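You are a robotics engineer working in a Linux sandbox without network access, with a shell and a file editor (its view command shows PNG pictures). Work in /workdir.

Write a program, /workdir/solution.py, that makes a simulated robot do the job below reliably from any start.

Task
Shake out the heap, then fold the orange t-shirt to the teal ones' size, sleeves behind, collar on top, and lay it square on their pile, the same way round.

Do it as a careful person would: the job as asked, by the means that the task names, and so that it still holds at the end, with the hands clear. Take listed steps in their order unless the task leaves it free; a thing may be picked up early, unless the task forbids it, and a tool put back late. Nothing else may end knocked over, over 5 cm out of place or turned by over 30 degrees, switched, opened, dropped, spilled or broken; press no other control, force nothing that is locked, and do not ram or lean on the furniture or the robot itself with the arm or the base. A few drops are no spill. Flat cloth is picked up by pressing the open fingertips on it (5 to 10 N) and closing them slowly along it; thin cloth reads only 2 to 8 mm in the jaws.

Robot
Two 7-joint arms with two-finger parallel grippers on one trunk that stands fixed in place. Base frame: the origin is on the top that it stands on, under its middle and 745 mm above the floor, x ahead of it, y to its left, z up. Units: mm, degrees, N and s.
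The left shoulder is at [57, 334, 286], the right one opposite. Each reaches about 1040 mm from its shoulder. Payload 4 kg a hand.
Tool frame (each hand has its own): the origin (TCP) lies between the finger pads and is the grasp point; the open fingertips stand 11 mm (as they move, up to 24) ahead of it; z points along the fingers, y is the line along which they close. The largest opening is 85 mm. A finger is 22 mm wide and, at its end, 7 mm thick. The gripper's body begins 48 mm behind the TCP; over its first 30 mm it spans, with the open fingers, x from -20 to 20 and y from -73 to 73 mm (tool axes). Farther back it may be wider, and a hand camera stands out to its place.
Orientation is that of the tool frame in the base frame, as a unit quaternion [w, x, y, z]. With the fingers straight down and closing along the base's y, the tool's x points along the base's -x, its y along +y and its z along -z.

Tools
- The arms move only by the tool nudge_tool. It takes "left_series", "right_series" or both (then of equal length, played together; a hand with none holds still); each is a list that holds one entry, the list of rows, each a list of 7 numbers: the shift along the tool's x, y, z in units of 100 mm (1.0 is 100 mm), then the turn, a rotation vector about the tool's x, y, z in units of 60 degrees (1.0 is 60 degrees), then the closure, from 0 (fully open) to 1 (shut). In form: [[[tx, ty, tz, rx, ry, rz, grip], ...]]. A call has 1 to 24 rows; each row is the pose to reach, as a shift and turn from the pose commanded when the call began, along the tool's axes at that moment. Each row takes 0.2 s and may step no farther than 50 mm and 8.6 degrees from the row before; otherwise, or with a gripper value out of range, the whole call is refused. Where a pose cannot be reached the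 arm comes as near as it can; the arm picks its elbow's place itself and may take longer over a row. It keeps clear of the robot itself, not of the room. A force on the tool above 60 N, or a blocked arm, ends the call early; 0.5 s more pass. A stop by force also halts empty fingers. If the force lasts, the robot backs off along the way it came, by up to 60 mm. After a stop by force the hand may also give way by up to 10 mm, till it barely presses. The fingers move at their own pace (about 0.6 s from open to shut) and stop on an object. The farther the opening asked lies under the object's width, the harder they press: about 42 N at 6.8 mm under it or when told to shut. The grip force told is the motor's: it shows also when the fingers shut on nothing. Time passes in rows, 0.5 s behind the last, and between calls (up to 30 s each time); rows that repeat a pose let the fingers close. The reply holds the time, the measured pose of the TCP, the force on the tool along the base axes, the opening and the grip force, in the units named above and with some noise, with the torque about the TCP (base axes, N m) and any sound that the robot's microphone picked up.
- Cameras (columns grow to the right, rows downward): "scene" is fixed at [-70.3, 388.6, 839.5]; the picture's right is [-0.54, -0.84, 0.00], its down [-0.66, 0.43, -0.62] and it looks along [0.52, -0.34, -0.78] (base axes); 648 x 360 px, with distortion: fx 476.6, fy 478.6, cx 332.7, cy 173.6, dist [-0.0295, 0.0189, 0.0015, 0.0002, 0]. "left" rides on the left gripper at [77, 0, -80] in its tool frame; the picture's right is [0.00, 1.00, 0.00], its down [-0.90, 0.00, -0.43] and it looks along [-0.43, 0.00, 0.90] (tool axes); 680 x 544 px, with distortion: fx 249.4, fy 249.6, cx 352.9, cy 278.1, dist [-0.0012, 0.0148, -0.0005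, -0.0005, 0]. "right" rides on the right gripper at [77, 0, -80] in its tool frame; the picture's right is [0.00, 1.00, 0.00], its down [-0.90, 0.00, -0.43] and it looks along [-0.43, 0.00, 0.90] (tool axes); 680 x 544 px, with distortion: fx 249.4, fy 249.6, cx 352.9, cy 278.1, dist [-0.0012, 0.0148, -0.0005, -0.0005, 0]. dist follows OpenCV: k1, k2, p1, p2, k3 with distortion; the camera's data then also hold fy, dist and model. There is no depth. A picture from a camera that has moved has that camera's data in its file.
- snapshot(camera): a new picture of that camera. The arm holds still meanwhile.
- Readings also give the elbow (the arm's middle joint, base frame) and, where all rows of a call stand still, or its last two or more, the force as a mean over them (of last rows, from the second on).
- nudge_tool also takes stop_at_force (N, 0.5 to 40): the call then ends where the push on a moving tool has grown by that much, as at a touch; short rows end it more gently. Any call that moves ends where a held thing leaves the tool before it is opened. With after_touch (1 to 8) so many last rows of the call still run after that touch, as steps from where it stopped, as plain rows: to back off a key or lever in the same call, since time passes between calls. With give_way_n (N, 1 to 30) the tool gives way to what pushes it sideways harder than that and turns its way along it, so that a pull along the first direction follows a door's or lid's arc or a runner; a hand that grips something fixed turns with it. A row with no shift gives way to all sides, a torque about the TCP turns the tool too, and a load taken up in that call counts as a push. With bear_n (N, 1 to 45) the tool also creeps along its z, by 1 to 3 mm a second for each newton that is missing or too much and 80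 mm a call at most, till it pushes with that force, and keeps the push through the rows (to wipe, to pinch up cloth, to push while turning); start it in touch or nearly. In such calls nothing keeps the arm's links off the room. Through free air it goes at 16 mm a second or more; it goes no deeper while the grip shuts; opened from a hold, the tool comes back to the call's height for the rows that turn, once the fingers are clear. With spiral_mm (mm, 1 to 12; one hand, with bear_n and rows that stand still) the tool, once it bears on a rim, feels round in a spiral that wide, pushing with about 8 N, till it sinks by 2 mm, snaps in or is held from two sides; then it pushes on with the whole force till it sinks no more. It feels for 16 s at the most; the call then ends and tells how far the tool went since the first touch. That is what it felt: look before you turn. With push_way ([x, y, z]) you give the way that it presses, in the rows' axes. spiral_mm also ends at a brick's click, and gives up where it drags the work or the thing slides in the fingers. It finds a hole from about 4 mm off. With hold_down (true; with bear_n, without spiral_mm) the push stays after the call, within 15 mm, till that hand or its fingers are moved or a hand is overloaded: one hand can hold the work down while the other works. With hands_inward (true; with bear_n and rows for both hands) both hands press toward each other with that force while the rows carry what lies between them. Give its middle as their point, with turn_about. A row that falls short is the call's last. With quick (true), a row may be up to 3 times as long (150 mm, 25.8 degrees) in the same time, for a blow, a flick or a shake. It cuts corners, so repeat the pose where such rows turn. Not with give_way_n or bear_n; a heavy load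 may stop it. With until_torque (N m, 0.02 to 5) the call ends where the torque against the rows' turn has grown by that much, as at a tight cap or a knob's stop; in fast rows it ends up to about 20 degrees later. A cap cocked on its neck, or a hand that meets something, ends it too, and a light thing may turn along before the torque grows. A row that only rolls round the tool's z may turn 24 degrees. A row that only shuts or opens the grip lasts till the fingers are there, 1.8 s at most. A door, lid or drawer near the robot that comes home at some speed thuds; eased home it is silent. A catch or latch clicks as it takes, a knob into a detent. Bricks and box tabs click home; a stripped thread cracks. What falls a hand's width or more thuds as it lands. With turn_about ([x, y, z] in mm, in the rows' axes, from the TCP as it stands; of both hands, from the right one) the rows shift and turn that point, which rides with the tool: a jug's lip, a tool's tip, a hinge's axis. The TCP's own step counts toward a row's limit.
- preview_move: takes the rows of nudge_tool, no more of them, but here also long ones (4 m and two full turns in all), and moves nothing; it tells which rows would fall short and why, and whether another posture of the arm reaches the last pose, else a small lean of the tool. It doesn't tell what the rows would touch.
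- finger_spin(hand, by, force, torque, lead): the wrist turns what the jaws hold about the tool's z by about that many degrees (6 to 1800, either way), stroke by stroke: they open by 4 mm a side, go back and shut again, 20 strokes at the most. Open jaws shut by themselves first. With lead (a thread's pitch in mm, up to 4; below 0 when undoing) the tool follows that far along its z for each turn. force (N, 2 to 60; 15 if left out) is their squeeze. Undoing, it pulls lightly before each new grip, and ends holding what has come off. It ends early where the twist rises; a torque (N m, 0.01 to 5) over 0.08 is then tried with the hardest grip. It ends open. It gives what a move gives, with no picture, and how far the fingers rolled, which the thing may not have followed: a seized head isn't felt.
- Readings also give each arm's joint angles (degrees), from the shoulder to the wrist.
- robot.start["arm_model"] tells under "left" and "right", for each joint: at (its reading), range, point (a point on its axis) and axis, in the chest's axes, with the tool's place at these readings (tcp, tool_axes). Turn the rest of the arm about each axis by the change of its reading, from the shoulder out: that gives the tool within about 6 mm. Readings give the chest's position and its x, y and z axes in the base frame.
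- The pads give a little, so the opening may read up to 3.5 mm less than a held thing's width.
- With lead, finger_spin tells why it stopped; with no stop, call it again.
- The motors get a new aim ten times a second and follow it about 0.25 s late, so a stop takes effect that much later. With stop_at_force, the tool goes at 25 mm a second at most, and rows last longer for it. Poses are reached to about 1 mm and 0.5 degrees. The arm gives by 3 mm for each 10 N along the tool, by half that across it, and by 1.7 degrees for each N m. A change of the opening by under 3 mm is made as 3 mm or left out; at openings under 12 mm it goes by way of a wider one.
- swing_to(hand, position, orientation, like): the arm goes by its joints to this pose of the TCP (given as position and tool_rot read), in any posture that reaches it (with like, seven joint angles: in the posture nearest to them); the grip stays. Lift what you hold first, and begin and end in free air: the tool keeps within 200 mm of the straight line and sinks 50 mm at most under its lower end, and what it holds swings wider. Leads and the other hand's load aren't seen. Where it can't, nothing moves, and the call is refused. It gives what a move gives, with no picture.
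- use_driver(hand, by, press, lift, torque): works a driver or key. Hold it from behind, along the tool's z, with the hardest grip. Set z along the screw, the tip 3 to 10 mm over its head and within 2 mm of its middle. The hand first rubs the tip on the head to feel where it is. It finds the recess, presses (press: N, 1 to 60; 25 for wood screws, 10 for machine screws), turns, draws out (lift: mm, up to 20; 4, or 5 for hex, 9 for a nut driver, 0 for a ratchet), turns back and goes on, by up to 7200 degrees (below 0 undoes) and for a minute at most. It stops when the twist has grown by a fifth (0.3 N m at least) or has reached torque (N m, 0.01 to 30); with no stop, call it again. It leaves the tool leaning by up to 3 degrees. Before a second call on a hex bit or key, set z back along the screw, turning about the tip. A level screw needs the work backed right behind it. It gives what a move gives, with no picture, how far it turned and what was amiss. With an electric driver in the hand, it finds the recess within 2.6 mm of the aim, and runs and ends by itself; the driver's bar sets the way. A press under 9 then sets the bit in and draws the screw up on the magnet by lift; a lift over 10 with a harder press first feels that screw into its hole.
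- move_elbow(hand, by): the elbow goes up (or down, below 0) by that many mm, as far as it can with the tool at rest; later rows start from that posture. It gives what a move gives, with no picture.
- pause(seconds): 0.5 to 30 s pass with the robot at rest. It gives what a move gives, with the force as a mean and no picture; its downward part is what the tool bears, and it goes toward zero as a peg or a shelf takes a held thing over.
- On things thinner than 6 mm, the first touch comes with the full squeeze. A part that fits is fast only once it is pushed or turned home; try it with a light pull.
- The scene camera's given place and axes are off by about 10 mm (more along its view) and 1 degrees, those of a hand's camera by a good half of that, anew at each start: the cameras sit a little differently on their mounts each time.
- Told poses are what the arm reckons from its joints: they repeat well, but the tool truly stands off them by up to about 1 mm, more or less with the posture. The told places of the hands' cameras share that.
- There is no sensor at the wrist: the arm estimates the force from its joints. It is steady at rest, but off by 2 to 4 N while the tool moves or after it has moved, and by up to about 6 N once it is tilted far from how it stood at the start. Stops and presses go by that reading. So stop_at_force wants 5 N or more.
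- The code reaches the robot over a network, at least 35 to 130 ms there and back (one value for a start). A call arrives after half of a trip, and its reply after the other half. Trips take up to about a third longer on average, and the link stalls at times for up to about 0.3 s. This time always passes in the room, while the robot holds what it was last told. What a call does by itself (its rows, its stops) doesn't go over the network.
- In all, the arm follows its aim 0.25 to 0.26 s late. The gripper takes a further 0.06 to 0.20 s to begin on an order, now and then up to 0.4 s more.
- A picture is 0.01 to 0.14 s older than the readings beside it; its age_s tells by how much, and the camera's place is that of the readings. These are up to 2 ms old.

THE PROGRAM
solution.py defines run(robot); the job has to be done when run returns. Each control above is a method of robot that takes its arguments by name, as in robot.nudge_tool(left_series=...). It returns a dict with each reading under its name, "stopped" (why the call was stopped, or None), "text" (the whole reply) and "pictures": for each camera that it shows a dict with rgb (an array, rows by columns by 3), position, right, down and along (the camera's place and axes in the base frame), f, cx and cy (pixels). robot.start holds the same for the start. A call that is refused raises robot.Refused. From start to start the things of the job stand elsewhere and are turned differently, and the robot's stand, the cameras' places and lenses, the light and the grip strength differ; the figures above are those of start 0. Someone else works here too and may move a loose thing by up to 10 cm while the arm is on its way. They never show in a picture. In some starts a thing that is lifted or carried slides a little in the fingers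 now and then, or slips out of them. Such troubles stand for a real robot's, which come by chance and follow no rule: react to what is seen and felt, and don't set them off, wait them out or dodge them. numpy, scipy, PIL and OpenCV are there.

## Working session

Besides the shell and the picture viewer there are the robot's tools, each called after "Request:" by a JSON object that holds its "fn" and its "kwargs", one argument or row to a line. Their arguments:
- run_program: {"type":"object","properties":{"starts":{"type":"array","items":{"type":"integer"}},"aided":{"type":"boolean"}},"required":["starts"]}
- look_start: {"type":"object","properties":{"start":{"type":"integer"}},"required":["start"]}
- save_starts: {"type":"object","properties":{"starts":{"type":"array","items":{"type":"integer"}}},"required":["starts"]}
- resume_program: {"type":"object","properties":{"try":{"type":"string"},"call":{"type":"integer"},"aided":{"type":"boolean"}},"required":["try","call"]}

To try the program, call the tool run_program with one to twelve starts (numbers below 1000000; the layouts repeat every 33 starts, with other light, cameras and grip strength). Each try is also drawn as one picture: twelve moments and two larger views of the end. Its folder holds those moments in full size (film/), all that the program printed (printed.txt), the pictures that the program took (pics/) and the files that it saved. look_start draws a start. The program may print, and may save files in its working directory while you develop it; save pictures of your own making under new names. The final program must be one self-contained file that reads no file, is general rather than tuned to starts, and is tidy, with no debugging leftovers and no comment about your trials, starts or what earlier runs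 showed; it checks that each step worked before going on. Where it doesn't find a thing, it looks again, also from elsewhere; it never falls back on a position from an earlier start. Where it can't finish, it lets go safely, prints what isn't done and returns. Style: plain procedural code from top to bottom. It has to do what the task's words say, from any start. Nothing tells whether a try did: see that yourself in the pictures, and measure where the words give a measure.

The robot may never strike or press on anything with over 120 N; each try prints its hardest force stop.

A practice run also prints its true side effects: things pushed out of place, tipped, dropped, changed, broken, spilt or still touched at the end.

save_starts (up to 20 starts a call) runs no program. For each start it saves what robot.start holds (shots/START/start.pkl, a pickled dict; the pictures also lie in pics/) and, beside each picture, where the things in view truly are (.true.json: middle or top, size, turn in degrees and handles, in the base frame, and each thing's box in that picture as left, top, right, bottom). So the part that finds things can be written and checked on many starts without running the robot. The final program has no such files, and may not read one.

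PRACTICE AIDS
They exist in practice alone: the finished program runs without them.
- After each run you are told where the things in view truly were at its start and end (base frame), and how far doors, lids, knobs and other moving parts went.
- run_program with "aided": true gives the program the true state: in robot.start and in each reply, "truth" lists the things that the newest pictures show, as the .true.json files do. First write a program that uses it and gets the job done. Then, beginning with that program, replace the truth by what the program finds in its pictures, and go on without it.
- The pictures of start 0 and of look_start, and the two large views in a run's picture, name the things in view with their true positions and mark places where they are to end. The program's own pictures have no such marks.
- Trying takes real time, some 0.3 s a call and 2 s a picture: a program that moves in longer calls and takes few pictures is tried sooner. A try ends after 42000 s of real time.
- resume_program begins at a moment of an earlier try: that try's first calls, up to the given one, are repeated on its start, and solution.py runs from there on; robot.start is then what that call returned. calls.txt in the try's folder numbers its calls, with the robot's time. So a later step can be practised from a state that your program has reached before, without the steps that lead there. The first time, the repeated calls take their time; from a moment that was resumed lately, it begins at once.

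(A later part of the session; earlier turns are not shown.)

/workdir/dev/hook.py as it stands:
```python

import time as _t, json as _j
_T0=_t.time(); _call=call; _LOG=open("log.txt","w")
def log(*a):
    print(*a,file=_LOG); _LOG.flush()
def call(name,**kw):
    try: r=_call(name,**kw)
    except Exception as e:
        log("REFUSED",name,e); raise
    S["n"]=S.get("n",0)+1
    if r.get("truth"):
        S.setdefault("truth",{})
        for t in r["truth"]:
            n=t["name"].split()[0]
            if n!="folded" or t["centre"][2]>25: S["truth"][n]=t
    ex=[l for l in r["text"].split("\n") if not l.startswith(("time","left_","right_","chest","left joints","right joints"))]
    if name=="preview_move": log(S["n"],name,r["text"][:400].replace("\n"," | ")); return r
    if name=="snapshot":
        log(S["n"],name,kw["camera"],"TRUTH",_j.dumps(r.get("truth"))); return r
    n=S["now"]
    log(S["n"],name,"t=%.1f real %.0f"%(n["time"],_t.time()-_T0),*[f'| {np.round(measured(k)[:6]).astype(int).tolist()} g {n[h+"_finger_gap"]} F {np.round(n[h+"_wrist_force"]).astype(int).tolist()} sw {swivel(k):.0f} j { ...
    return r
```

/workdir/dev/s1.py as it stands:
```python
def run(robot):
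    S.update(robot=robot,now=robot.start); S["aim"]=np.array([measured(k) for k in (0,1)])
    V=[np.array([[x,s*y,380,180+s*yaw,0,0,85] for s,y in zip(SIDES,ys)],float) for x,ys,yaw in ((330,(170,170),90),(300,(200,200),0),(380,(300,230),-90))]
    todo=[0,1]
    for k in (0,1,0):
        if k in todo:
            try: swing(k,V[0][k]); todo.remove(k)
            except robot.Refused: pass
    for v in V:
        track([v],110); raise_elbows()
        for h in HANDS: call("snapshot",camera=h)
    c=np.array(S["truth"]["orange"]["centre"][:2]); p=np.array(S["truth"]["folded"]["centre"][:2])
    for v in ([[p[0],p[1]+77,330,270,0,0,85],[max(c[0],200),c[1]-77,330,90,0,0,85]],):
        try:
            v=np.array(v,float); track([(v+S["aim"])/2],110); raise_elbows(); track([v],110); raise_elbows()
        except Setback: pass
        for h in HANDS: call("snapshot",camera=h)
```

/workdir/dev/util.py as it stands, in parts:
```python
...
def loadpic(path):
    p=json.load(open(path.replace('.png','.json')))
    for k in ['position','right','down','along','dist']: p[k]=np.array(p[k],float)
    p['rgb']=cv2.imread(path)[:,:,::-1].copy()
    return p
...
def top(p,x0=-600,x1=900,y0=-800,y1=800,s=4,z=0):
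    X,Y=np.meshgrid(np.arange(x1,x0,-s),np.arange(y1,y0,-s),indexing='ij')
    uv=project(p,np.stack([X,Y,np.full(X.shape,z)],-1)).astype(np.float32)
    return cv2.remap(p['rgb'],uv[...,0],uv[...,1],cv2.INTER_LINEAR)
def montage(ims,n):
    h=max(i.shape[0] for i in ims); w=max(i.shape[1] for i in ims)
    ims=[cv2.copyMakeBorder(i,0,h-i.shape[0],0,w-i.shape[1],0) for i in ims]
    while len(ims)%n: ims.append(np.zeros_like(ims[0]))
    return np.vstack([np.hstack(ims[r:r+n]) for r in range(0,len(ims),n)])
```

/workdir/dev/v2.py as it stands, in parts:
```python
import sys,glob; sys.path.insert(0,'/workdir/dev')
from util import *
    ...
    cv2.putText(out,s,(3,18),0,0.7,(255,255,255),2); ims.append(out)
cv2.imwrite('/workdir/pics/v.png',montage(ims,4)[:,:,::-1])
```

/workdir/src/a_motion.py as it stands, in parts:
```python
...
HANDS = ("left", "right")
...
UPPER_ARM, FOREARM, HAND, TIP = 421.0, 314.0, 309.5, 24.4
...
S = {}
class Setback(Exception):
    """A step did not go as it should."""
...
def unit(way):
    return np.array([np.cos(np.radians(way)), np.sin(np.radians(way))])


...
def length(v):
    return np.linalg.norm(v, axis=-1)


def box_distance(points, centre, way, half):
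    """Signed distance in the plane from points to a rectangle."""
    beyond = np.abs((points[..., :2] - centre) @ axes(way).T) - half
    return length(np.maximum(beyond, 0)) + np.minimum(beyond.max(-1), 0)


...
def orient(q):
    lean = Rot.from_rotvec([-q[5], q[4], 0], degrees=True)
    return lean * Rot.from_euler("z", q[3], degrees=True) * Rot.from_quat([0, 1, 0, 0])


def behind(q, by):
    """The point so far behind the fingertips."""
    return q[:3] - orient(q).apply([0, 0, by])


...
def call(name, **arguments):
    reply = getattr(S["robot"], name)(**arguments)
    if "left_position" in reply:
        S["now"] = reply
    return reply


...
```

```bash
cd /workdir; ls runs/010_start0 runs/010_start0/pics | head -40 | tr '\n' ' '; for s in 0 8; do grep -v snapshot runs/010_start$s/log.txt | sed 's/g 8[0-9.]* F \[[^]]*\]//g; s/, /,/g' | cut -c1-260; done; grep -h '!!\|REFUSED' runs/010_*/log.txt | sed 's/.*!!//' | cut -c1-160 | sort | uniq -c | sort -rn | head -8
```

```text
runs/010_start0: calls.txt film film.png log.txt pics printed.txt solution.py  runs/010_start0/pics: 000_left.json 000_left.png 000_right.json 000_right.png 000_scene.json 000_scene.png 006_left.json 006_left.png 007_right.json 007_right.png 010_left.json 010_left.png 011_right.json 011_right.png 016_left.json 016_left.png 017_right.json 017_right.png 026_left.json 026_left.png 027_right.json 027_right.png 1 swing_to t=13.7 real 37 | [330,170,380,270,0,0]  sw 1 j [17,0,-13,88,0,91,-120] | [446,-110,259,360,0,0]  sw 17 j [7,24,-34,86,13,75,138]
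2 swing_to t=27.4 real 73 | [330,170,380,270,0,0]  sw 1 j [17,0,-13,88,0,91,-120] | [330,-170,380,90,0,0]  sw 1 j [25,0,-5,89,0,91,-120]
3 nudge_tool t=28.2 real 76 | [330,170,380,270,0,0]  sw 1 j [17,0,-13,88,0,91,-120] | [330,-170,380,90,0,0]  sw 1 j [25,0,-5,89,0,91,-120]
6 nudge_tool t=30.6 real 85 | [300,200,379,180,0,0]  sw 5 j [49,-6,18,94,2,92,-31] | [300,-200,380,180,0,0]  sw 8 j [65,-8,31,95,4,92,-34]
7 move_elbow t=31.5 real 87 | [300,200,380,180,0,0]  sw 5 j [49,-6,17,94,2,92,-31] | [300,-200,380,180,0,0]  sw 8 j [64,-8,31,95,4,92,-34] !! ['right hand out of reach,approached as far as the arm can: row 1']
10 nudge_tool t=34.1 real 96 | [380,300,379,90,0,0]  sw 38 j [110,-23,75,89,22,96,57] | [380,-230,380,270,0,0]  sw 35 j [125,-21,81,87,21,96,48]
11 move_elbow t=35.7 real 100 | [380,300,380,90,0,0]  sw 14 j [97,-9,82,89,9,92,75] | [380,-230,380,270,0,0]  sw 34 j [125,-21,81,87,21,96,48] !! ['left hand out of reach,approached as far as the arm can: row 1']
12 move_elbow t=37.4 real 105 | [380,300,380,90,0,0]  sw 14 j [97,-9,82,89,9,92,75] | [380,-230,380,270,0,0]  sw 6 j [125,-5,104,87,5,92,69] !! ['right hand out of reach,approached as far as the arm can: row 1']
15 nudge_tool t=40.0 real 114 | [424,294,355,180,0,0]  sw 10 j [135,-10,123,87,9,88,-12] | [290,-117,355,180,0,0]  sw 51 j [116,30,116,95,-27,98,-2]
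16 move_elbow t=41.1 real 118 | [424,294,355,180,0,0]  sw 10 j [135,-10,123,87,9,88,-12] | [290,-117,355,180,0,0]  sw 51 j [116,30,116,95,-27,98,-2] !! ['left hand out of reach,approached as far as the arm can: row 1']
17 move_elbow t=43.5 real 124 | [424,294,355,180,0,0]  sw 10 j [135,-10,123,87,9,88,-12] | [290,-116,355,180,0,0]  sw 8 j [154,4,119,95,-4,87,-35] !! ['right hand out of reach,approached as far as the arm can: row 1']
18 nudge_tool t=45.8 real 131 | [468,288,330,270,0,0]  sw 11 j [153,-16,139,83,10,85,-103] | [200,-4,330,90,0,0]  sw 54 j [130,34,106,93,-32,96,-115]
19 move_elbow t=46.7 real 134 | [468,288,330,270,0,0]  sw 11 j [153,-16,139,83,10,85,-103] | [200,-4,330,90,0,0]  sw 54 j [130,34,106,93,-32,96,-115] !! ['left hand out of reach,approached as far as the arm can: row 1']
20 move_elbow t=48.8 real 139 | [468,288,330,270,0,0]  sw 11 j [153,-16,139,83,10,85,-103] | [200,-4,330,90,0,0]  sw 14 j [126,10,71,93,-9,84,-144] !! ['right hand out of reach,approached as far as the arm can: row 1']
1 swing_to t=13.9 real 36 | [330,170,380,270,0,0]  sw 1 j [33,0,2,89,0,92,-121] | [375,-392,305,360,0,0]  sw 64 j [104,-42,67,102,38,96,141]
2 swing_to t=27.8 real 68 | [330,170,380,270,0,0]  sw 1 j [33,0,2,89,0,92,-121] | [330,-170,380,90,0,0]  sw 1 j [40,0,10,89,0,91,-120]
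3 nudge_tool t=28.5 real 70 | [330,170,380,270,0,0]  sw 1 j [33,0,2,89,0,92,-121] | [330,-170,380,90,0,0]  sw 1 j [40,0,10,89,0,91,-120]
6 nudge_tool t=30.9 real 79 | [300,200,380,180,0,0]  sw 10 j [71,-8,36,95,5,92,-35] | [300,-200,380,180,0,0]  sw 14 j [82,-10,45,95,7,92,-38]
7 move_elbow t=31.8 real 81 | [300,200,380,180,0,0]  sw 10 j [71,-8,36,95,5,92,-35] | [300,-200,380,180,0,0]  sw 13 j [82,-10,44,95,7,92,-38] !! ['left hand out of reach,approached as far as the arm can: row 1']
8 move_elbow t=32.6 real 83 | [300,200,380,180,0,0]  sw 10 j [71,-8,36,95,5,92,-35] | [300,-200,380,180,0,0]  sw 14 j [82,-10,44,95,7,92,-38] !! ['right hand out of reach,approached as far as the arm can: row 1']
11 nudge_tool t=34.9 real 93 | [380,300,380,90,0,0]  sw 53 j [116,-32,69,89,30,102,46] | [380,-230,380,270,0,0]  sw 42 j [128,-26,77,87,25,98,42]
12 move_elbow t=37.0 real 99 | [380,300,380,90,0,0]  sw 9 j [93,-6,81,89,6,91,79] | [380,-230,380,270,0,0]  sw 42 j [127,-26,77,87,25,98,42] !! ['left hand out of reach,approached as far as the arm can: row 1']
13 move_elbow t=38.6 real 103 | [380,300,380,90,0,0]  sw 9 j [92,-6,81,89,6,91,79] | [380,-230,380,270,0,0]  sw 15 j [121,-10,92,87,10,92,62] !! ['right hand out of reach,approached as far as the arm can: row 1']
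16 nudge_tool t=40.9 real 112 | [408,261,355,180,0,0]  sw 45 j [76,27,102,89,-27,96,23] | [405,-230,355,180,0,0]  sw 10 j [142,-9,119,88,8,87,-22]
17 move_elbow t=43.1 real 118 | [408,261,355,180,0,0]  sw 10 j [63,8,61,89,-6,88,-2] | [405,-230,355,180,0,0]  sw 9 j [142,-9,119,88,8,87,-22] !! ['left hand out of reach,approached as far as the arm can: row 1']
18 move_elbow t=44.0 real 120 | [408,261,355,180,0,0]  sw 10 j [63,8,61,89,-6,88,-2] | [405,-230,355,180,0,0]  sw 10 j [142,-9,119,88,8,87,-22] !! ['right hand out of reach,approached as far as the arm can: row 1']
19 nudge_tool t=46.1 real 125 | [437,221,330,270,0,0]  sw 45 j [72,30,92,87,-30,94,-72] | [430,-230,330,90,0,0]  sw 8 j [158,-12,138,88,8,84,-111]
20 move_elbow t=48.2 real 130 | [437,221,330,270,0,0]  sw 15 j [57,14,54,87,-12,85,-93] | [430,-230,330,90,0,0]  sw 8 j [158,-12,137,88,8,84,-110] !! ['left hand out of reach,approached as far as the arm can: row 1']
21 move_elbow t=49.1 real 132 | [437,221,330,270,0,0]  sw 15 j [57,14,54,87,-12,85,-93] | [430,-230,330,90,0,0]  sw 8 j [158,-12,137,88,8,84,-110] !! ['right hand out of reach,approached as far as the arm can: row 1']
     38  ['right hand out of reach, approached as far as the arm can: row 1']
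     32  ['left hand out of reach, approached as far as the arm can: row 1']
      1  ['right hand out of reach, approached as far as the arm can: row 5 (row 5: joint 1 at its end (1 is at the shoulder); short by 26.0 mm and 18.0 degrees)']
      1  ['right hand out of reach, approached as far as the arm can: row 4 (row 4: joint 1 at its end (1 is at the shoulder); short by 24.0 mm and 17.0 degrees)']
```

```bash
cd /workdir; cat > dev/k1.py <<'E'
import re,glob,pickle,json,numpy as np
exec(open('/workdir/src/a_motion.py').read())
M=pickle.load(open('/workdir/shots/22/start.pkl','rb'))['arm_model']
def fk(k,j):
    m=M[HANDS[k]]; P=np.array(m['point']+[m['tcp']])+[0,0,286]; A=np.array(m['axis']); R=np.array(m['tool_axes']).T
    for i in range(7):
        r=Rot.from_rotvec(A[i]*(j[i]-m['at'][i]),degrees=True).as_matrix()
        P[i+1:]=(P[i+1:]-P[i])@r.T+P[i]; A[i+1:]=A[i+1:]@r.T; R=r@R
    return P,A,R
def jac(P,A): return np.vstack([np.cross(A,P[7]-P[:7]).T/1000,A.T])
def ik(k,j,q,it=6,W=np.ones(7)):
    j=j.copy()
    for _ in range(it):
        P,A,R=fk(k,j); e=np.r_[(behind(q,TIP)-P[7])/1000,(orient(q)*Rot.from_matrix(R).inv()).as_rotvec()]
        J=jac(P,A)*W; j+=np.degrees(W*(J.T@np.linalg.solve(J@J.T+1e-6*np.eye(6),e)))
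    return j
def moves(pat):
    D=[]
    for f in sorted(glob.glob(pat)):
        prev=None
        for l in open(f):
            m=re.findall(r'\| (\[[^]]*\]) g.*?sw (\d+) j (\[[^]]*\])',l)
            if len(m)!=2: continue
            cur=[(np.array(json.loads(a)+[85],float),np.array(json.loads(b),float),int(s)) for a,s,b in m]
            if prev and 'nudge' in l and '!!' not in l:
                for k in (0,1):
                    if np.abs(cur[k][0]-prev[k][0]).max()>5: D.append((k,prev[k],cur[k]))
            prev=cur
    return D
if __name__=="__main__":
  for k,a,b in moves('/workdir/runs/010_*/log.txt')[:40]:
    j=a[1]
    for q in np.linspace(a[0],b[0],13): j=ik(k,j,q,3)
    print(k,a[0][:4].astype(int),b[0][:4].astype(int),'from',a[1][:3].astype(int),'real',b[1][:3].astype(int),'sim',j[:3].astype(int),'sw',a[2],b[2])
E
python3 dev/k1.py | sed 's/  */ /g'
```

```text
0 [330 170 380 270] [300 200 379 180] from [ 17 0 -13] real [49 -6 18] sim [18 -5 -8] sw 1 5
1 [ 330 -170 380 90] [ 300 -200 380 180] from [25 0 -5] real [65 -8 31] sim [26 -5 -1] sw 1 8
0 [300 200 380 180] [380 300 379 90] from [49 -6 17] real [110 -23 75] sim [43 0 38] sw 5 38
1 [ 300 -200 380 180] [ 380 -230 380 270] from [64 -8 31] real [125 -21 81] sim [61 2 47] sw 8 35
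0 [380 300 380 90] [424 294 355 180] from [97 -9 82] real [135 -10 123] sim [132 -10 118] sw 14 10
1 [ 380 -230 380 270] [ 290 -117 355 180] from [125 -5 104] real [116 30 116] sim [118 27 113] sw 6 51
0 [424 294 355 180] [468 288 330 270] from [135 -10 123] real [153 -16 139] sim [153 -15 140] sw 10 11
1 [ 290 -116 355 180] [200 -4 330 90] from [154 4 119] real [130 34 106] sim [186 -10 112] sw 8 54
0 [330 170 380 270] [299 200 380 180] from [ 15 0 -15] real [46 -7 16] sim [ 16 -5 -10] sw 1 4
1 [ 330 -170 380 90] [ 299 -200 380 180] from [32 0 1] real [65 -8 31] sim [33 -5 4] sw 1 8
0 [300 200 380 180] [380 301 380 90] from [46 -6 15] real [108 -20 77] sim [40 0 35] sw 4 32
1 [ 300 -200 380 180] [ 380 -230 380 270] from [65 -8 31] real [125 -21 82] sim [62 2 48] sw 8 34
0 [380 300 380 90] [330 344 355 180] from [ 99 -11 82] real [29 -8 27] sim [ 61 -13 50] sw 16 7
1 [ 380 -230 380 270] [ 299 -107 355 180] from [126 -5 104] real [117 26 109] sim [121 16 102] sw 6 43
0 [330 343 355 180] [280 388 331 270] from [29 -8 28] real [-40 -12 -19] sim [ 12 -13 20] sw 7 7
1 [ 299 -107 355 180] [217 18 330 90] from [127 8 97] real [121 42 109] sim [120 43 110] sw 15 66
0 [330 170 380 270] [300 200 380 180] from [41 0 10] real [ 83 -10 45] sim [43 -6 13] sw 1 14
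1 [ 330 -170 380 90] [ 300 -200 380 180] from [27 0 -4] real [65 -8 31] sim [28 -5 0] sw 1 8
0 [300 200 379 180] [380 301 380 90] from [ 83 -10 45] real [112 -27 72] sim [109 -22 74] sw 14 45
1 [ 300 -200 380 180] [ 380 -230 380 270] from [65 -8 31] real [125 -21 81] sim [62 2 48] sw 8 35
0 [380 300 381 90] [370 391 355 180] from [ 98 -11 81] real [64 -4 72] sim [66 -4 73] sw 17 6
1 [ 380 -230 380 270] [ 383 -108 355 180] from [125 -5 104] real [169 -15 124] sim [169 -14 124] sw 6 16
0 [330 170 380 270] [300 200 380 180] from [35 0 4] real [65 -8 31] sim [37 -5 7] sw 1 8
1 [ 330 -170 380 90] [ 300 -200 380 180] from [23 0 -7] real [65 -8 31] sim [24 -5 -3] sw 1 8
0 [300 200 380 180] [380 300 380 90] from [65 -8 31] real [114 -28 72] sim [64 0 59] sw 8 46
1 [ 300 -200 380 180] [ 380 -230 380 270] from [65 -8 31] real [125 -22 81] sim [62 2 48] sw 8 35
0 [380 300 380 90] [383 189 355 180] from [89 -4 81] real [91 23 98] sim [90 14 87] sw 5 38
1 [ 380 -230 380 270] [ 291 -250 355 180] from [124 -6 103] real [107 31 133] sim [105 31 133] sw 7 53
0 [382 188 355 180] [385 76 330 270] from [89 11 80] real [ 89 39 100] sim [89 38 98] sw 18 61
1 [ 292 -250 355 180] [ 202 -271 330 90] from [143 16 144] real [118 39 153] sim [117 38 152] sw 23 65
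0 [330 170 380 270] [300 200 380 180] from [38 0 8] real [77 -9 40] sim [40 -6 11] sw 1 12
1 [ 330 -170 380 90] [ 300 -200 380 180] from [23 0 -8] real [57 -7 25] sim [24 -5 -3] sw 1 6
0 [300 200 380 180] [380 300 380 90] from [77 -9 40] real [115 -30 70] sim [96 -8 82] sw 12 51
1 [ 300 -200 380 180] [ 380 -230 380 270] from [57 -7 24] real [122 -15 87] sim [53 2 38] sw 6 24
0 [380 300 380 90] [344 364 355 180] from [101 -12 82] real [34 -6 37] sim [ 62 -11 57] sw 19 7
1 [ 380 -230 380 270] [ 333 -114 355 180] from [121 -11 92] real [157 -8 112] sim [156 -7 112] sw 16 10
0 [330 169 380 270] [300 201 379 180] from [37 0 6] real [75 -9 39] sim [39 -6 9] sw 1 11
1 [ 330 -170 380 90] [ 300 -200 380 180] from [24 0 -6] real [65 -8 32] sim [25 -5 -2] sw 1 8
0 [300 200 380 180] [380 300 380 90] from [75 -9 39] real [114 -28 71] sim [88 -3 80] sw 11 47
1 [ 300 -200 380 180] [ 381 -230 380 270] from [65 -8 31] real [125 -21 82] sim [62 2 48] sw 8 34
```

```bash
cd /workdir
python3 -c "import matplotlib, cv2; print(matplotlib.__version__, cv2.__version__)"; cat > dev/c1.py <<'E'
import sys,glob; sys.path.insert(0,'/workdir/dev')
from util import *
exec(open('/workdir/src/a_motion.py').read())
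L=json.load(open('/workdir/dev/layouts.json')); ims=[]
X,Y=np.meshgrid(np.arange(750,120,-2),np.arange(600,-400,-2),indexing='ij'); G=np.stack([X,Y],-1)
for d in sorted(glob.glob('/workdir/runs/010_*')):
  o=L[d.split('start')[1]]
  for h,i in (('left',2),('right',4)):
    p=loadpic(sorted(glob.glob(d+f'/pics/*{h}.png'))[i]); p['rgb']=cv2.GaussianBlur(p['rgb'],(0,0),1); p['rgb'][310:]=0
    im=top(p,120,750,-400,600,2,5).astype(float); ok=(im.sum(-1)>90)&(im[...,0]>im[...,2]*1.15)
    tr=box_distance(G,np.array(o['tray']),o['yaw'],(125,145)); hp=length(G-o['heap'])
    wood=ok&(tr>25)&(hp>190)&(G@unit(o['a'])<o['front']-40)&(G@unit(o['a']+90)<o['left']-40)
    pl=np.zeros((260,480,3),np.uint8); l=np.log(im+4)
    for m,c in ((wood,(255,120,0)),(ok&(tr<-4)&(tr>-16),(0,255,0)),(ok&(hp<65),(0,128,255))):
        v=l[m]; x=(v[:,0]-v[:,2])*130; 
        pl[np.clip(259-(v[:,0]-v[:,1])*300,0,259).astype(int),np.clip(x,0,239).astype(int)]=c
        pl[np.clip(259-im[m][:,0],0,259).astype(int),240+np.clip(x,0,239).astype(int)]=c
    cv2.putText(pl,d[-7:]+h,(3,14),0,0.5,(255,255,255),1); pl[:,0]=pl[-1]=255; pl[:,240]=90; pl[::10,130]=pl[::10,370]=200; ims.append(pl)
cv2.imwrite('/workdir/pics/v.png',montage(ims[:16],4))
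E
python3 dev/c1.py
```

```text
Traceback (most recent call last):
  File "<string>", line 1, in <module>
    import matplotlib, cv2; print(matplotlib.__version__, cv2.__version__)
    ^^^^^^^^^^^^^^^^^^^^^^
ModuleNotFoundError: No module named 'matplotlib'
```

View /workdir/pics/v.png

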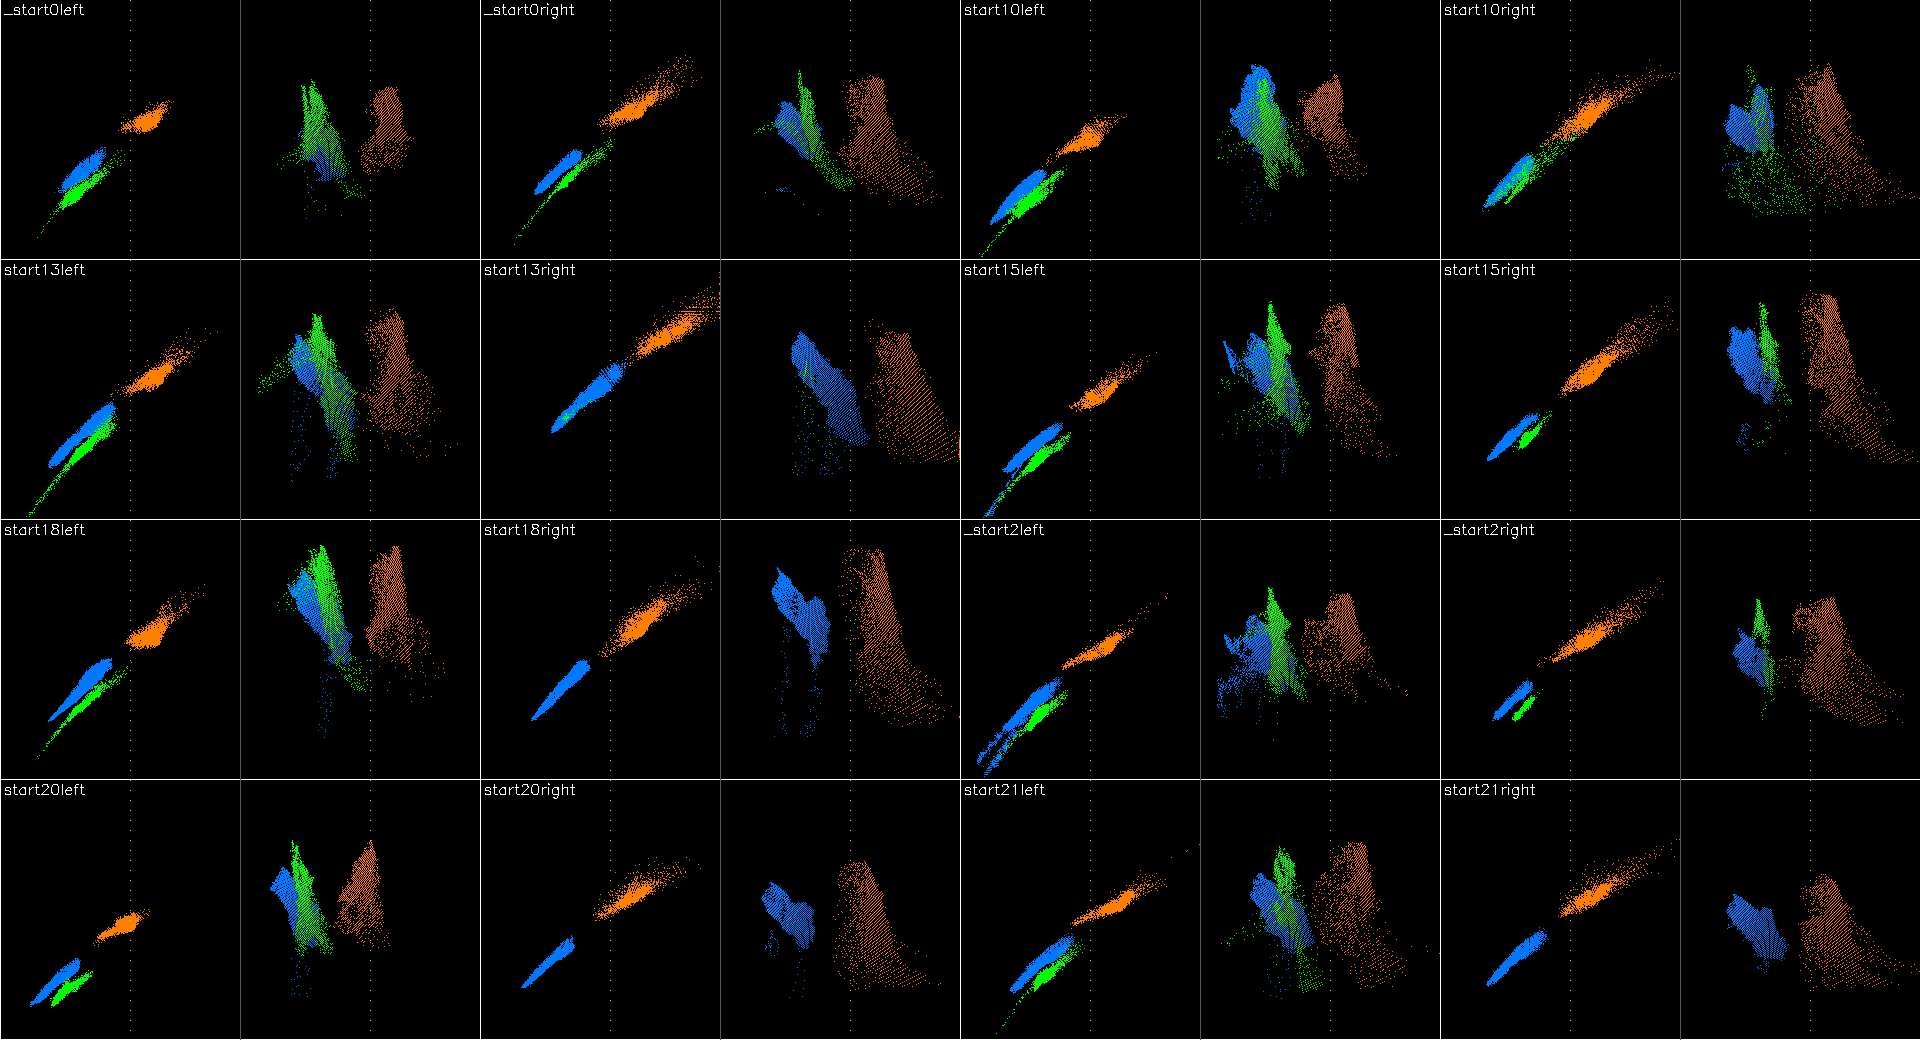

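```bash
cd /workdir; cat > src/c_see.py <<'E'

# ---------------------------------------------------------------- pictures

CELL = 2.0


def picture(shot):
    """A hand camera's shot without its distortion. Only its upper part is clear of the fingers."""
    lens = np.array([[shot["f"], 0, shot["cx"]], [0, shot.get("fy", shot["f"]), shot["cy"]], [0, 0, 1]], float)
    rgb = cv2.undistort(np.ascontiguousarray(shot["rgb"]), lens, np.array(shot.get("dist", [0] * 5), float))
    return {"rgb": rgb[:int(shot["cy"] + 0.1 * shot["f"])], "lens": lens, "place": np.array(shot["position"], float),
            "axes": np.array([shot["right"], shot["down"], shot["along"]], float)}


def remounted(pic, mount):
    """The picture with its camera shifted and turned a little."""
    return dict(pic, place=pic["place"] + mount[:3] @ pic["axes"],
                axes=Rot.from_rotvec(mount[3:], degrees=True).as_matrix() @ pic["axes"])


def snapshot(k):
    return remounted(picture(call("snapshot", camera=HANDS[k])["pictures"][HANDS[k]]), S["mounts"][k])


def rays(pic, pixels):
    ray = np.c_[pixels, np.ones(len(pixels))] @ np.linalg.inv(pic["lens"]).T @ pic["axes"]
    return ray / length(ray)[:, None]


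def pixels_of(pic, points, z):
    seen = (np.insert(points, 2, z, axis=-1) - pic["place"]) @ (pic["lens"] @ pic["axes"]).T
    return np.where(seen[..., 2:] > 1, seen[..., :2] / np.maximum(seen[..., 2:], 1), -9).astype(np.float32)


def grid(centre, way, along, across, cell=CELL):
    """Points round a centre, in rows along a way and columns across it."""
    steps = [np.arange(-half, half + cell / 2, cell) for half in (along, across)]
    return centre + np.stack(np.meshgrid(*steps, indexing="ij"), -1) @ axes(way)


def seen_at(pic, image, points, z):
    """What an image of the picture's size holds at a grid of points; 0 where they are out of view."""
    return cv2.remap(image, pixels_of(pic, points, z), None, cv2.INTER_LINEAR)


def largest(mask):
    labels, count = ndimage.label(ndimage.binary_opening(mask, iterations=2))
    return ndimage.binary_fill_holes(labels == 1 + np.bincount(labels.ravel())[1:].argmax()) if count else labels > 0


def colours(pic):
    """The picture's masks of the orange shirt, of the teal ones, and of all that has a warm colour."""
    red, green, blue = np.moveaxis(np.log(cv2.GaussianBlur(pic["rgb"].astype(np.float32), (0, 0), 1) + 4), -1, 0)
    warm = (red - blue > 0.15) & (red - green > 0.07) & (red > 4)
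    glow = 1.3 * red - blue
    limit = np.percentile(cv2.erode(glow, np.ones((9, 9))), 99.7) - 0.25
    for _ in range(3):
        bright, dull = glow[warm & (glow > limit)], glow[warm & (glow <= limit)]
        if min(len(bright), len(dull)) < 300 or np.median(bright) - np.percentile(dull, 80) < 0.17:
            limit = np.inf
            break
        limit = (np.median(bright) + np.percentile(dull, 80)) / 2
    teal = (green + blue) / 2 - red
    level = max(np.percentile(cv2.erode(teal, np.ones((9, 9))), 99.7) * 0.4, 0.12)
    return largest((glow > limit) & (red - green > 0.1)), largest((teal > level) & (blue - red > 0.05)), warm


def calibrate(views):
    """How the hand cameras sit on their mounts: so that the rays to the same features in all views meet."""
    plan, finder, found = grid(np.array([400, 50]), 0, 450, 600, 1.5), cv2.SIFT_create(900, contrastThreshold=0.008), []
    for _, pic in views:
        grey = cv2.cvtColor(pic["rgb"], cv2.COLOR_RGB2GRAY)
        inside = cv2.erode(seen_at(pic, np.ones_like(grey), plan, 0), np.ones((15, 15)))
        points, looks = finder.detectAndCompute(seen_at(pic, grey, plan, 0), inside)
        spots = plan[0, 0] + np.array([p.pt[::-1] for p in points]).reshape(-1, 2) * 1.5
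        found.append((pixels_of(pic, spots, 0), looks))
    pairs = []
    for a in range(len(views)):
        for b in range(a):
            if min(len(found[a][0]), len(found[b][0])) > 5:
                near = cv2.BFMatcher().knnMatch(found[a][1], found[b][1], k=2)
                sure = [m for m, rival in near if m.distance < 0.75 * rival.distance]
                pairs.append((a, b, found[a][0][[m.queryIdx for m in sure]], found[b][0][[m.trainIdx for m in sure]]))
    usual = np.array([3, 3, 3, 0.35, 0.35, 0.35])

    def misses(x, scale):
        pics = [remounted(pic, x.reshape(2, 6)[k] * usual) for k, pic in views]
        out = [x]
        for a, b, at_a, at_b in pairs:
            u, v, base = rays(pics[a], at_a), rays(pics[b], at_b), pics[b]["place"] - pics[a]["place"]
            miss = (np.cross(u, v) @ base) / np.hypot(length(np.cross(u, base)), length(np.cross(v, base)))
            out.append(np.tanh(miss / scale) * scale / 0.002)
        return np.concatenate(out)

    x = np.zeros(12)
    for scale in (0.02, 0.007, 0.003):
        x = least_squares(misses, x, args=(scale,), max_nfev=8).x
    return x.reshape(2, 6) * usual


def best_fit(pic, score, corners, z, centre, ways, reach):
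    """The place and way at which a polygon covers the highest score, and the mean score under it."""
    half = np.ceil(np.abs(corners).max(0) / CELL) * CELL
    shape = np.zeros((2 * half / CELL + 1).astype(int), np.float32)
    cv2.fillPoly(shape, [np.round((corners + half)[:, ::-1] / CELL).astype(np.int32)], 1)
    fits = []
    for way in ways:
        points = grid(centre, way, *(half + reach))
        match = cv2.matchTemplate(cv2.GaussianBlur(seen_at(pic, score, points, z), (0, 0), 2), shape, cv2.TM_CCORR)
        at = np.array(np.unravel_index(match.argmax(), match.shape))
        fits.append((centre + (at * CELL - reach) @ axes(way), way, match.max() / shape.sum()))
    return max(fits, key=lambda fit: fit[2])


def outline(pic, mask, z):
    """The edge of a mask on the level z, as points 2 mm apart that run anticlockwise."""
    rims = cv2.findContours(cv2.resize(mask.astype(np.uint8), None, fx=3, fy=3), cv2.RETR_EXTERNAL, cv2.CHAIN_APPROX_NONE)[0]
    if not rims:
        raise Setback("a shirt is not in view")
    ray = rays(pic, (max(rims, key=len)[:, 0] - 1) / 3)
    edge = pic["place"][:2] + ray[:, :2] * (z - pic["place"][2]) / np.minimum(ray[:, 2:], -0.05)
    edge = ndimage.gaussian_filter1d(edge, 3, axis=0, mode="wrap")
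    run = np.r_[0, length(np.diff(edge, axis=0)).cumsum()]
    return np.stack([np.interp(np.arange(0, run[-1], CELL), run, c) for c in edge.T], -1)

E
cat > dev/env.py <<'E'
import sys,glob,time,re; sys.path.insert(0,'/workdir/dev')
from util import loadpic,montage,json,top
for _f in sorted(glob.glob('/workdir/src/*.py')): exec(compile(open(_f).read(),_f,'exec'))
L=json.load(open('/workdir/dev/layouts.json'))
def truths(d):
    T={}
    for l in open(d+'/log.txt'):
        if 'TRUTH' in l:
            for t in json.loads(l.split('TRUTH')[1]) or []:
                n=t['name'].split()[0]
                if n!='folded' or t['centre'][2]>25: T[n]=t
    return T
def pics(d): return [(int('right' in f),picture(loadpic(f))) for f in sorted(glob.glob(d+'/pics/*t.png'))]
def show(pic,c,way,al,ac,z,lines=(),dots=(),txt='',cell=2.0):
    im=np.ascontiguousarray(seen_at(pic,pic['rgb'],grid(c,way,al,ac,cell),z)[::-1,::-1,::-1])
    px=lambda P:np.round((np.array([al,ac])-(np.array(P)[...,:2]-c)@axes(way).T)[...,::-1]/cell).astype(np.int32)
    for l,col in zip(lines,[(255,255,0),(0,255,0),(255,0,255),(255,255,255)]*3): cv2.polylines(im,[px(l)],True,col,1)
    for d in dots: cv2.circle(im,tuple(px(d).tolist()),3,(255,0,0),-1)
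    cv2.putText(im,txt,(3,14),0,0.45,(255,255,255),1); return im
def save(ims,n,name='v'): cv2.imwrite(f'/workdir/pics/{name}.png',montage(ims,n))
E
cat > dev/c2.py <<'E'
exec(open('/workdir/dev/env.py').read())
for d in sorted(glob.glob('/workdir/runs/010_*')):
    V=pics(d); T=truths(d)['folded']; t=time.time(); m=calibrate(V[:8]); t=time.time()-t
    out=[]
    for k,p in V:
        teal=colours(p)[1]
        if teal.sum()<3000 or teal[:4].any() or teal[-4:].any() or teal[:,:12].any() or teal[:,-12:].any(): continue
        e=[np.array(cv2.minAreaRect(outline(q,teal,36).astype(np.float32))[0])-T['centre'][:2] for q in (p,remounted(p,m[k]))]
        out.append(f'{k} {np.round(e[0]).astype(int)}>{np.round(e[1]).astype(int)}')
    print(d[-2:],'%.1fs'%t,np.round(m[0],1),*out)
E
python3 dev/c2.py | sed 's/  */ /g'
```

```text
t0 3.3s [-2. 2.7 0.4 -0.6 0.4 0.2] 0 [ 7 -1]>[1 2] 0 [-1 -6]>[2 0] 1 [-1 -6]>[ 2 -6] 0 [-5 3]>[1 0]
10 3.6s [ 1.4 -7.5 -0.6 -0.1 0.4 0.2] 0 [37 2]>[30 1] 0 [ 6 -7]>[4 1] 0 [-2 -2]>[6 0] 1 [-4 -4]>[6 1] 0 [3 8]>[ 5 -1]
13 3.9s [ 3.2 3.9 4.2 -0.3 -0.1 -0.3] 0 [-3 -6]>[ 0 -2] 0 [ -8 -13]>[ -2 -17] 0 [7 3]>[ 5 -3] 1 [-30 -64]>[-15 -69] 0 [0 8]>[4 4]
15 2.4s [ 2.1 3. 0.4 -0.1 -0.2 -0.3] 0 [-3 -7]>[ 0 -3] 0 [6 5]>[3 0] 1 [-2 -7]>[ 3 -8] 0 [-11 80]>[-16 82] 1 [ 5 -23]>[ 6 -20]
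18 2.2s [ 3.9 -1.8 4. 0.2 0.3 -0.4] 0 [ 6 -2]>[8 2] 0 [-4 4]>[0 1] 0 [1 4]>[2 0] 1 [-14 -7]>[-7 -8] 0 [ 3 -2]>[ 2 -1]
t2 2.3s [ 0.4 -2.8 4.4 0.3 -0.3 0.1] 0 [-2 -7]>[ 0 -6] 0 [4 1]>[2 1] 1 [ 6 -20]>[ 4 -13] 0 [-7 52]>[-9 56] 1 [ 17 -76]>[ 14 -74]
20 2.2s [ 3. 3.9 -3.6 0.2 0.4 0.3] 0 [43 2]>[45 2] 0 [ 5 -1]>[ 3 -3] 0 [11 -4]>[ 5 -1] 1 [-8 -1]>[ 5 -8] 0 [ 5 -6]>[ 5 -1]
21 2.2s [ 3.1 -2. 3.8 0.7 0.5 -0.4] 0 [-4 2]>[0 1] 0 [ 2 12]>[0 5] 0 [-50 -5]>[-57 -7] 1 [-55 -29]>[-46 -12] 0 [ 3 -2]>[0 3]
22 2.3s [ 0.5 -1.7 1. -0.3 0.2 -0. ] 0 [ 4 -3]>[ 0 -5] 0 [1 0]>[4 2] 1 [ 4 -7]>[ 4 -6] 0 [-13 84]>[-12 81] 1 [ 7 -10]>[ 5 -9]
27 2.5s [ 2.1 4.5 -0.7 0.1 0.1 -0.3] 0 [ 27 -12]>[31 -9] 0 [2 2]>[ 5 -1] 0 [12 -1]>[ 8 -3] 1 [ 7 -31]>[ 5 -24] 0 [ 9 -10]>[ 6 -4]
32 2.4s [-0.5 1.8 2.3 -0. 0.4 -0.6] 0 [4 4]>[2 0] 0 [ 4 -3]>[ 2 -3] 1 [-12 -25]>[-10 -23] 0 [ 0 -4]>[ 2 -2]
t8 2.8s [ 4.4 -0.9 -5.5 0.1 0.5 0.1] 0 [ 3 -1]>[2 0] 0 [1 3]>[2 4] 0 [0 2]>[3 1] 1 [10 9]>[2 5] 0 [2 5]>[2 2] 1 [-646 -485]>[-645 -491]
```

```bash
cd /workdir; cat > dev/c3.py <<'E'
exec(open('/workdir/dev/env.py').read())
ims=[]
for d in sorted(glob.glob('/workdir/runs/009_*')):
    V=pics(d)
    for i in (2,5,8):
        p=V[i][1]; o,t,w=colours(p); im=p['rgb'][:,:,::-1].copy()
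        for m,c in ((o,(255,255,0)),(t,(0,0,255))): cv2.drawContours(im,cv2.findContours(m.astype(np.uint8),0,1)[0],-1,c,2)
        ims.append(cv2.resize(im,None,fx=.48,fy=.48,interpolation=cv2.INTER_AREA))
for d in sorted(glob.glob('/workdir/runs/010_*')):
    V=pics(d)
    for i in (2,9):
        p=V[i][1]; o,t,w=colours(p); im=p['rgb'][:,:,::-1].copy()
        for m,c in ((o,(255,255,0)),(t,(0,0,255))): cv2.drawContours(im,cv2.findContours(m.astype(np.uint8),0,1)[0],-1,c,2)
        ims.append(cv2.resize(im,None,fx=.48,fy=.48,interpolation=cv2.INTER_AREA))
save(ims,6)
E
python3 dev/c3.py
```

```text
(no output)
```

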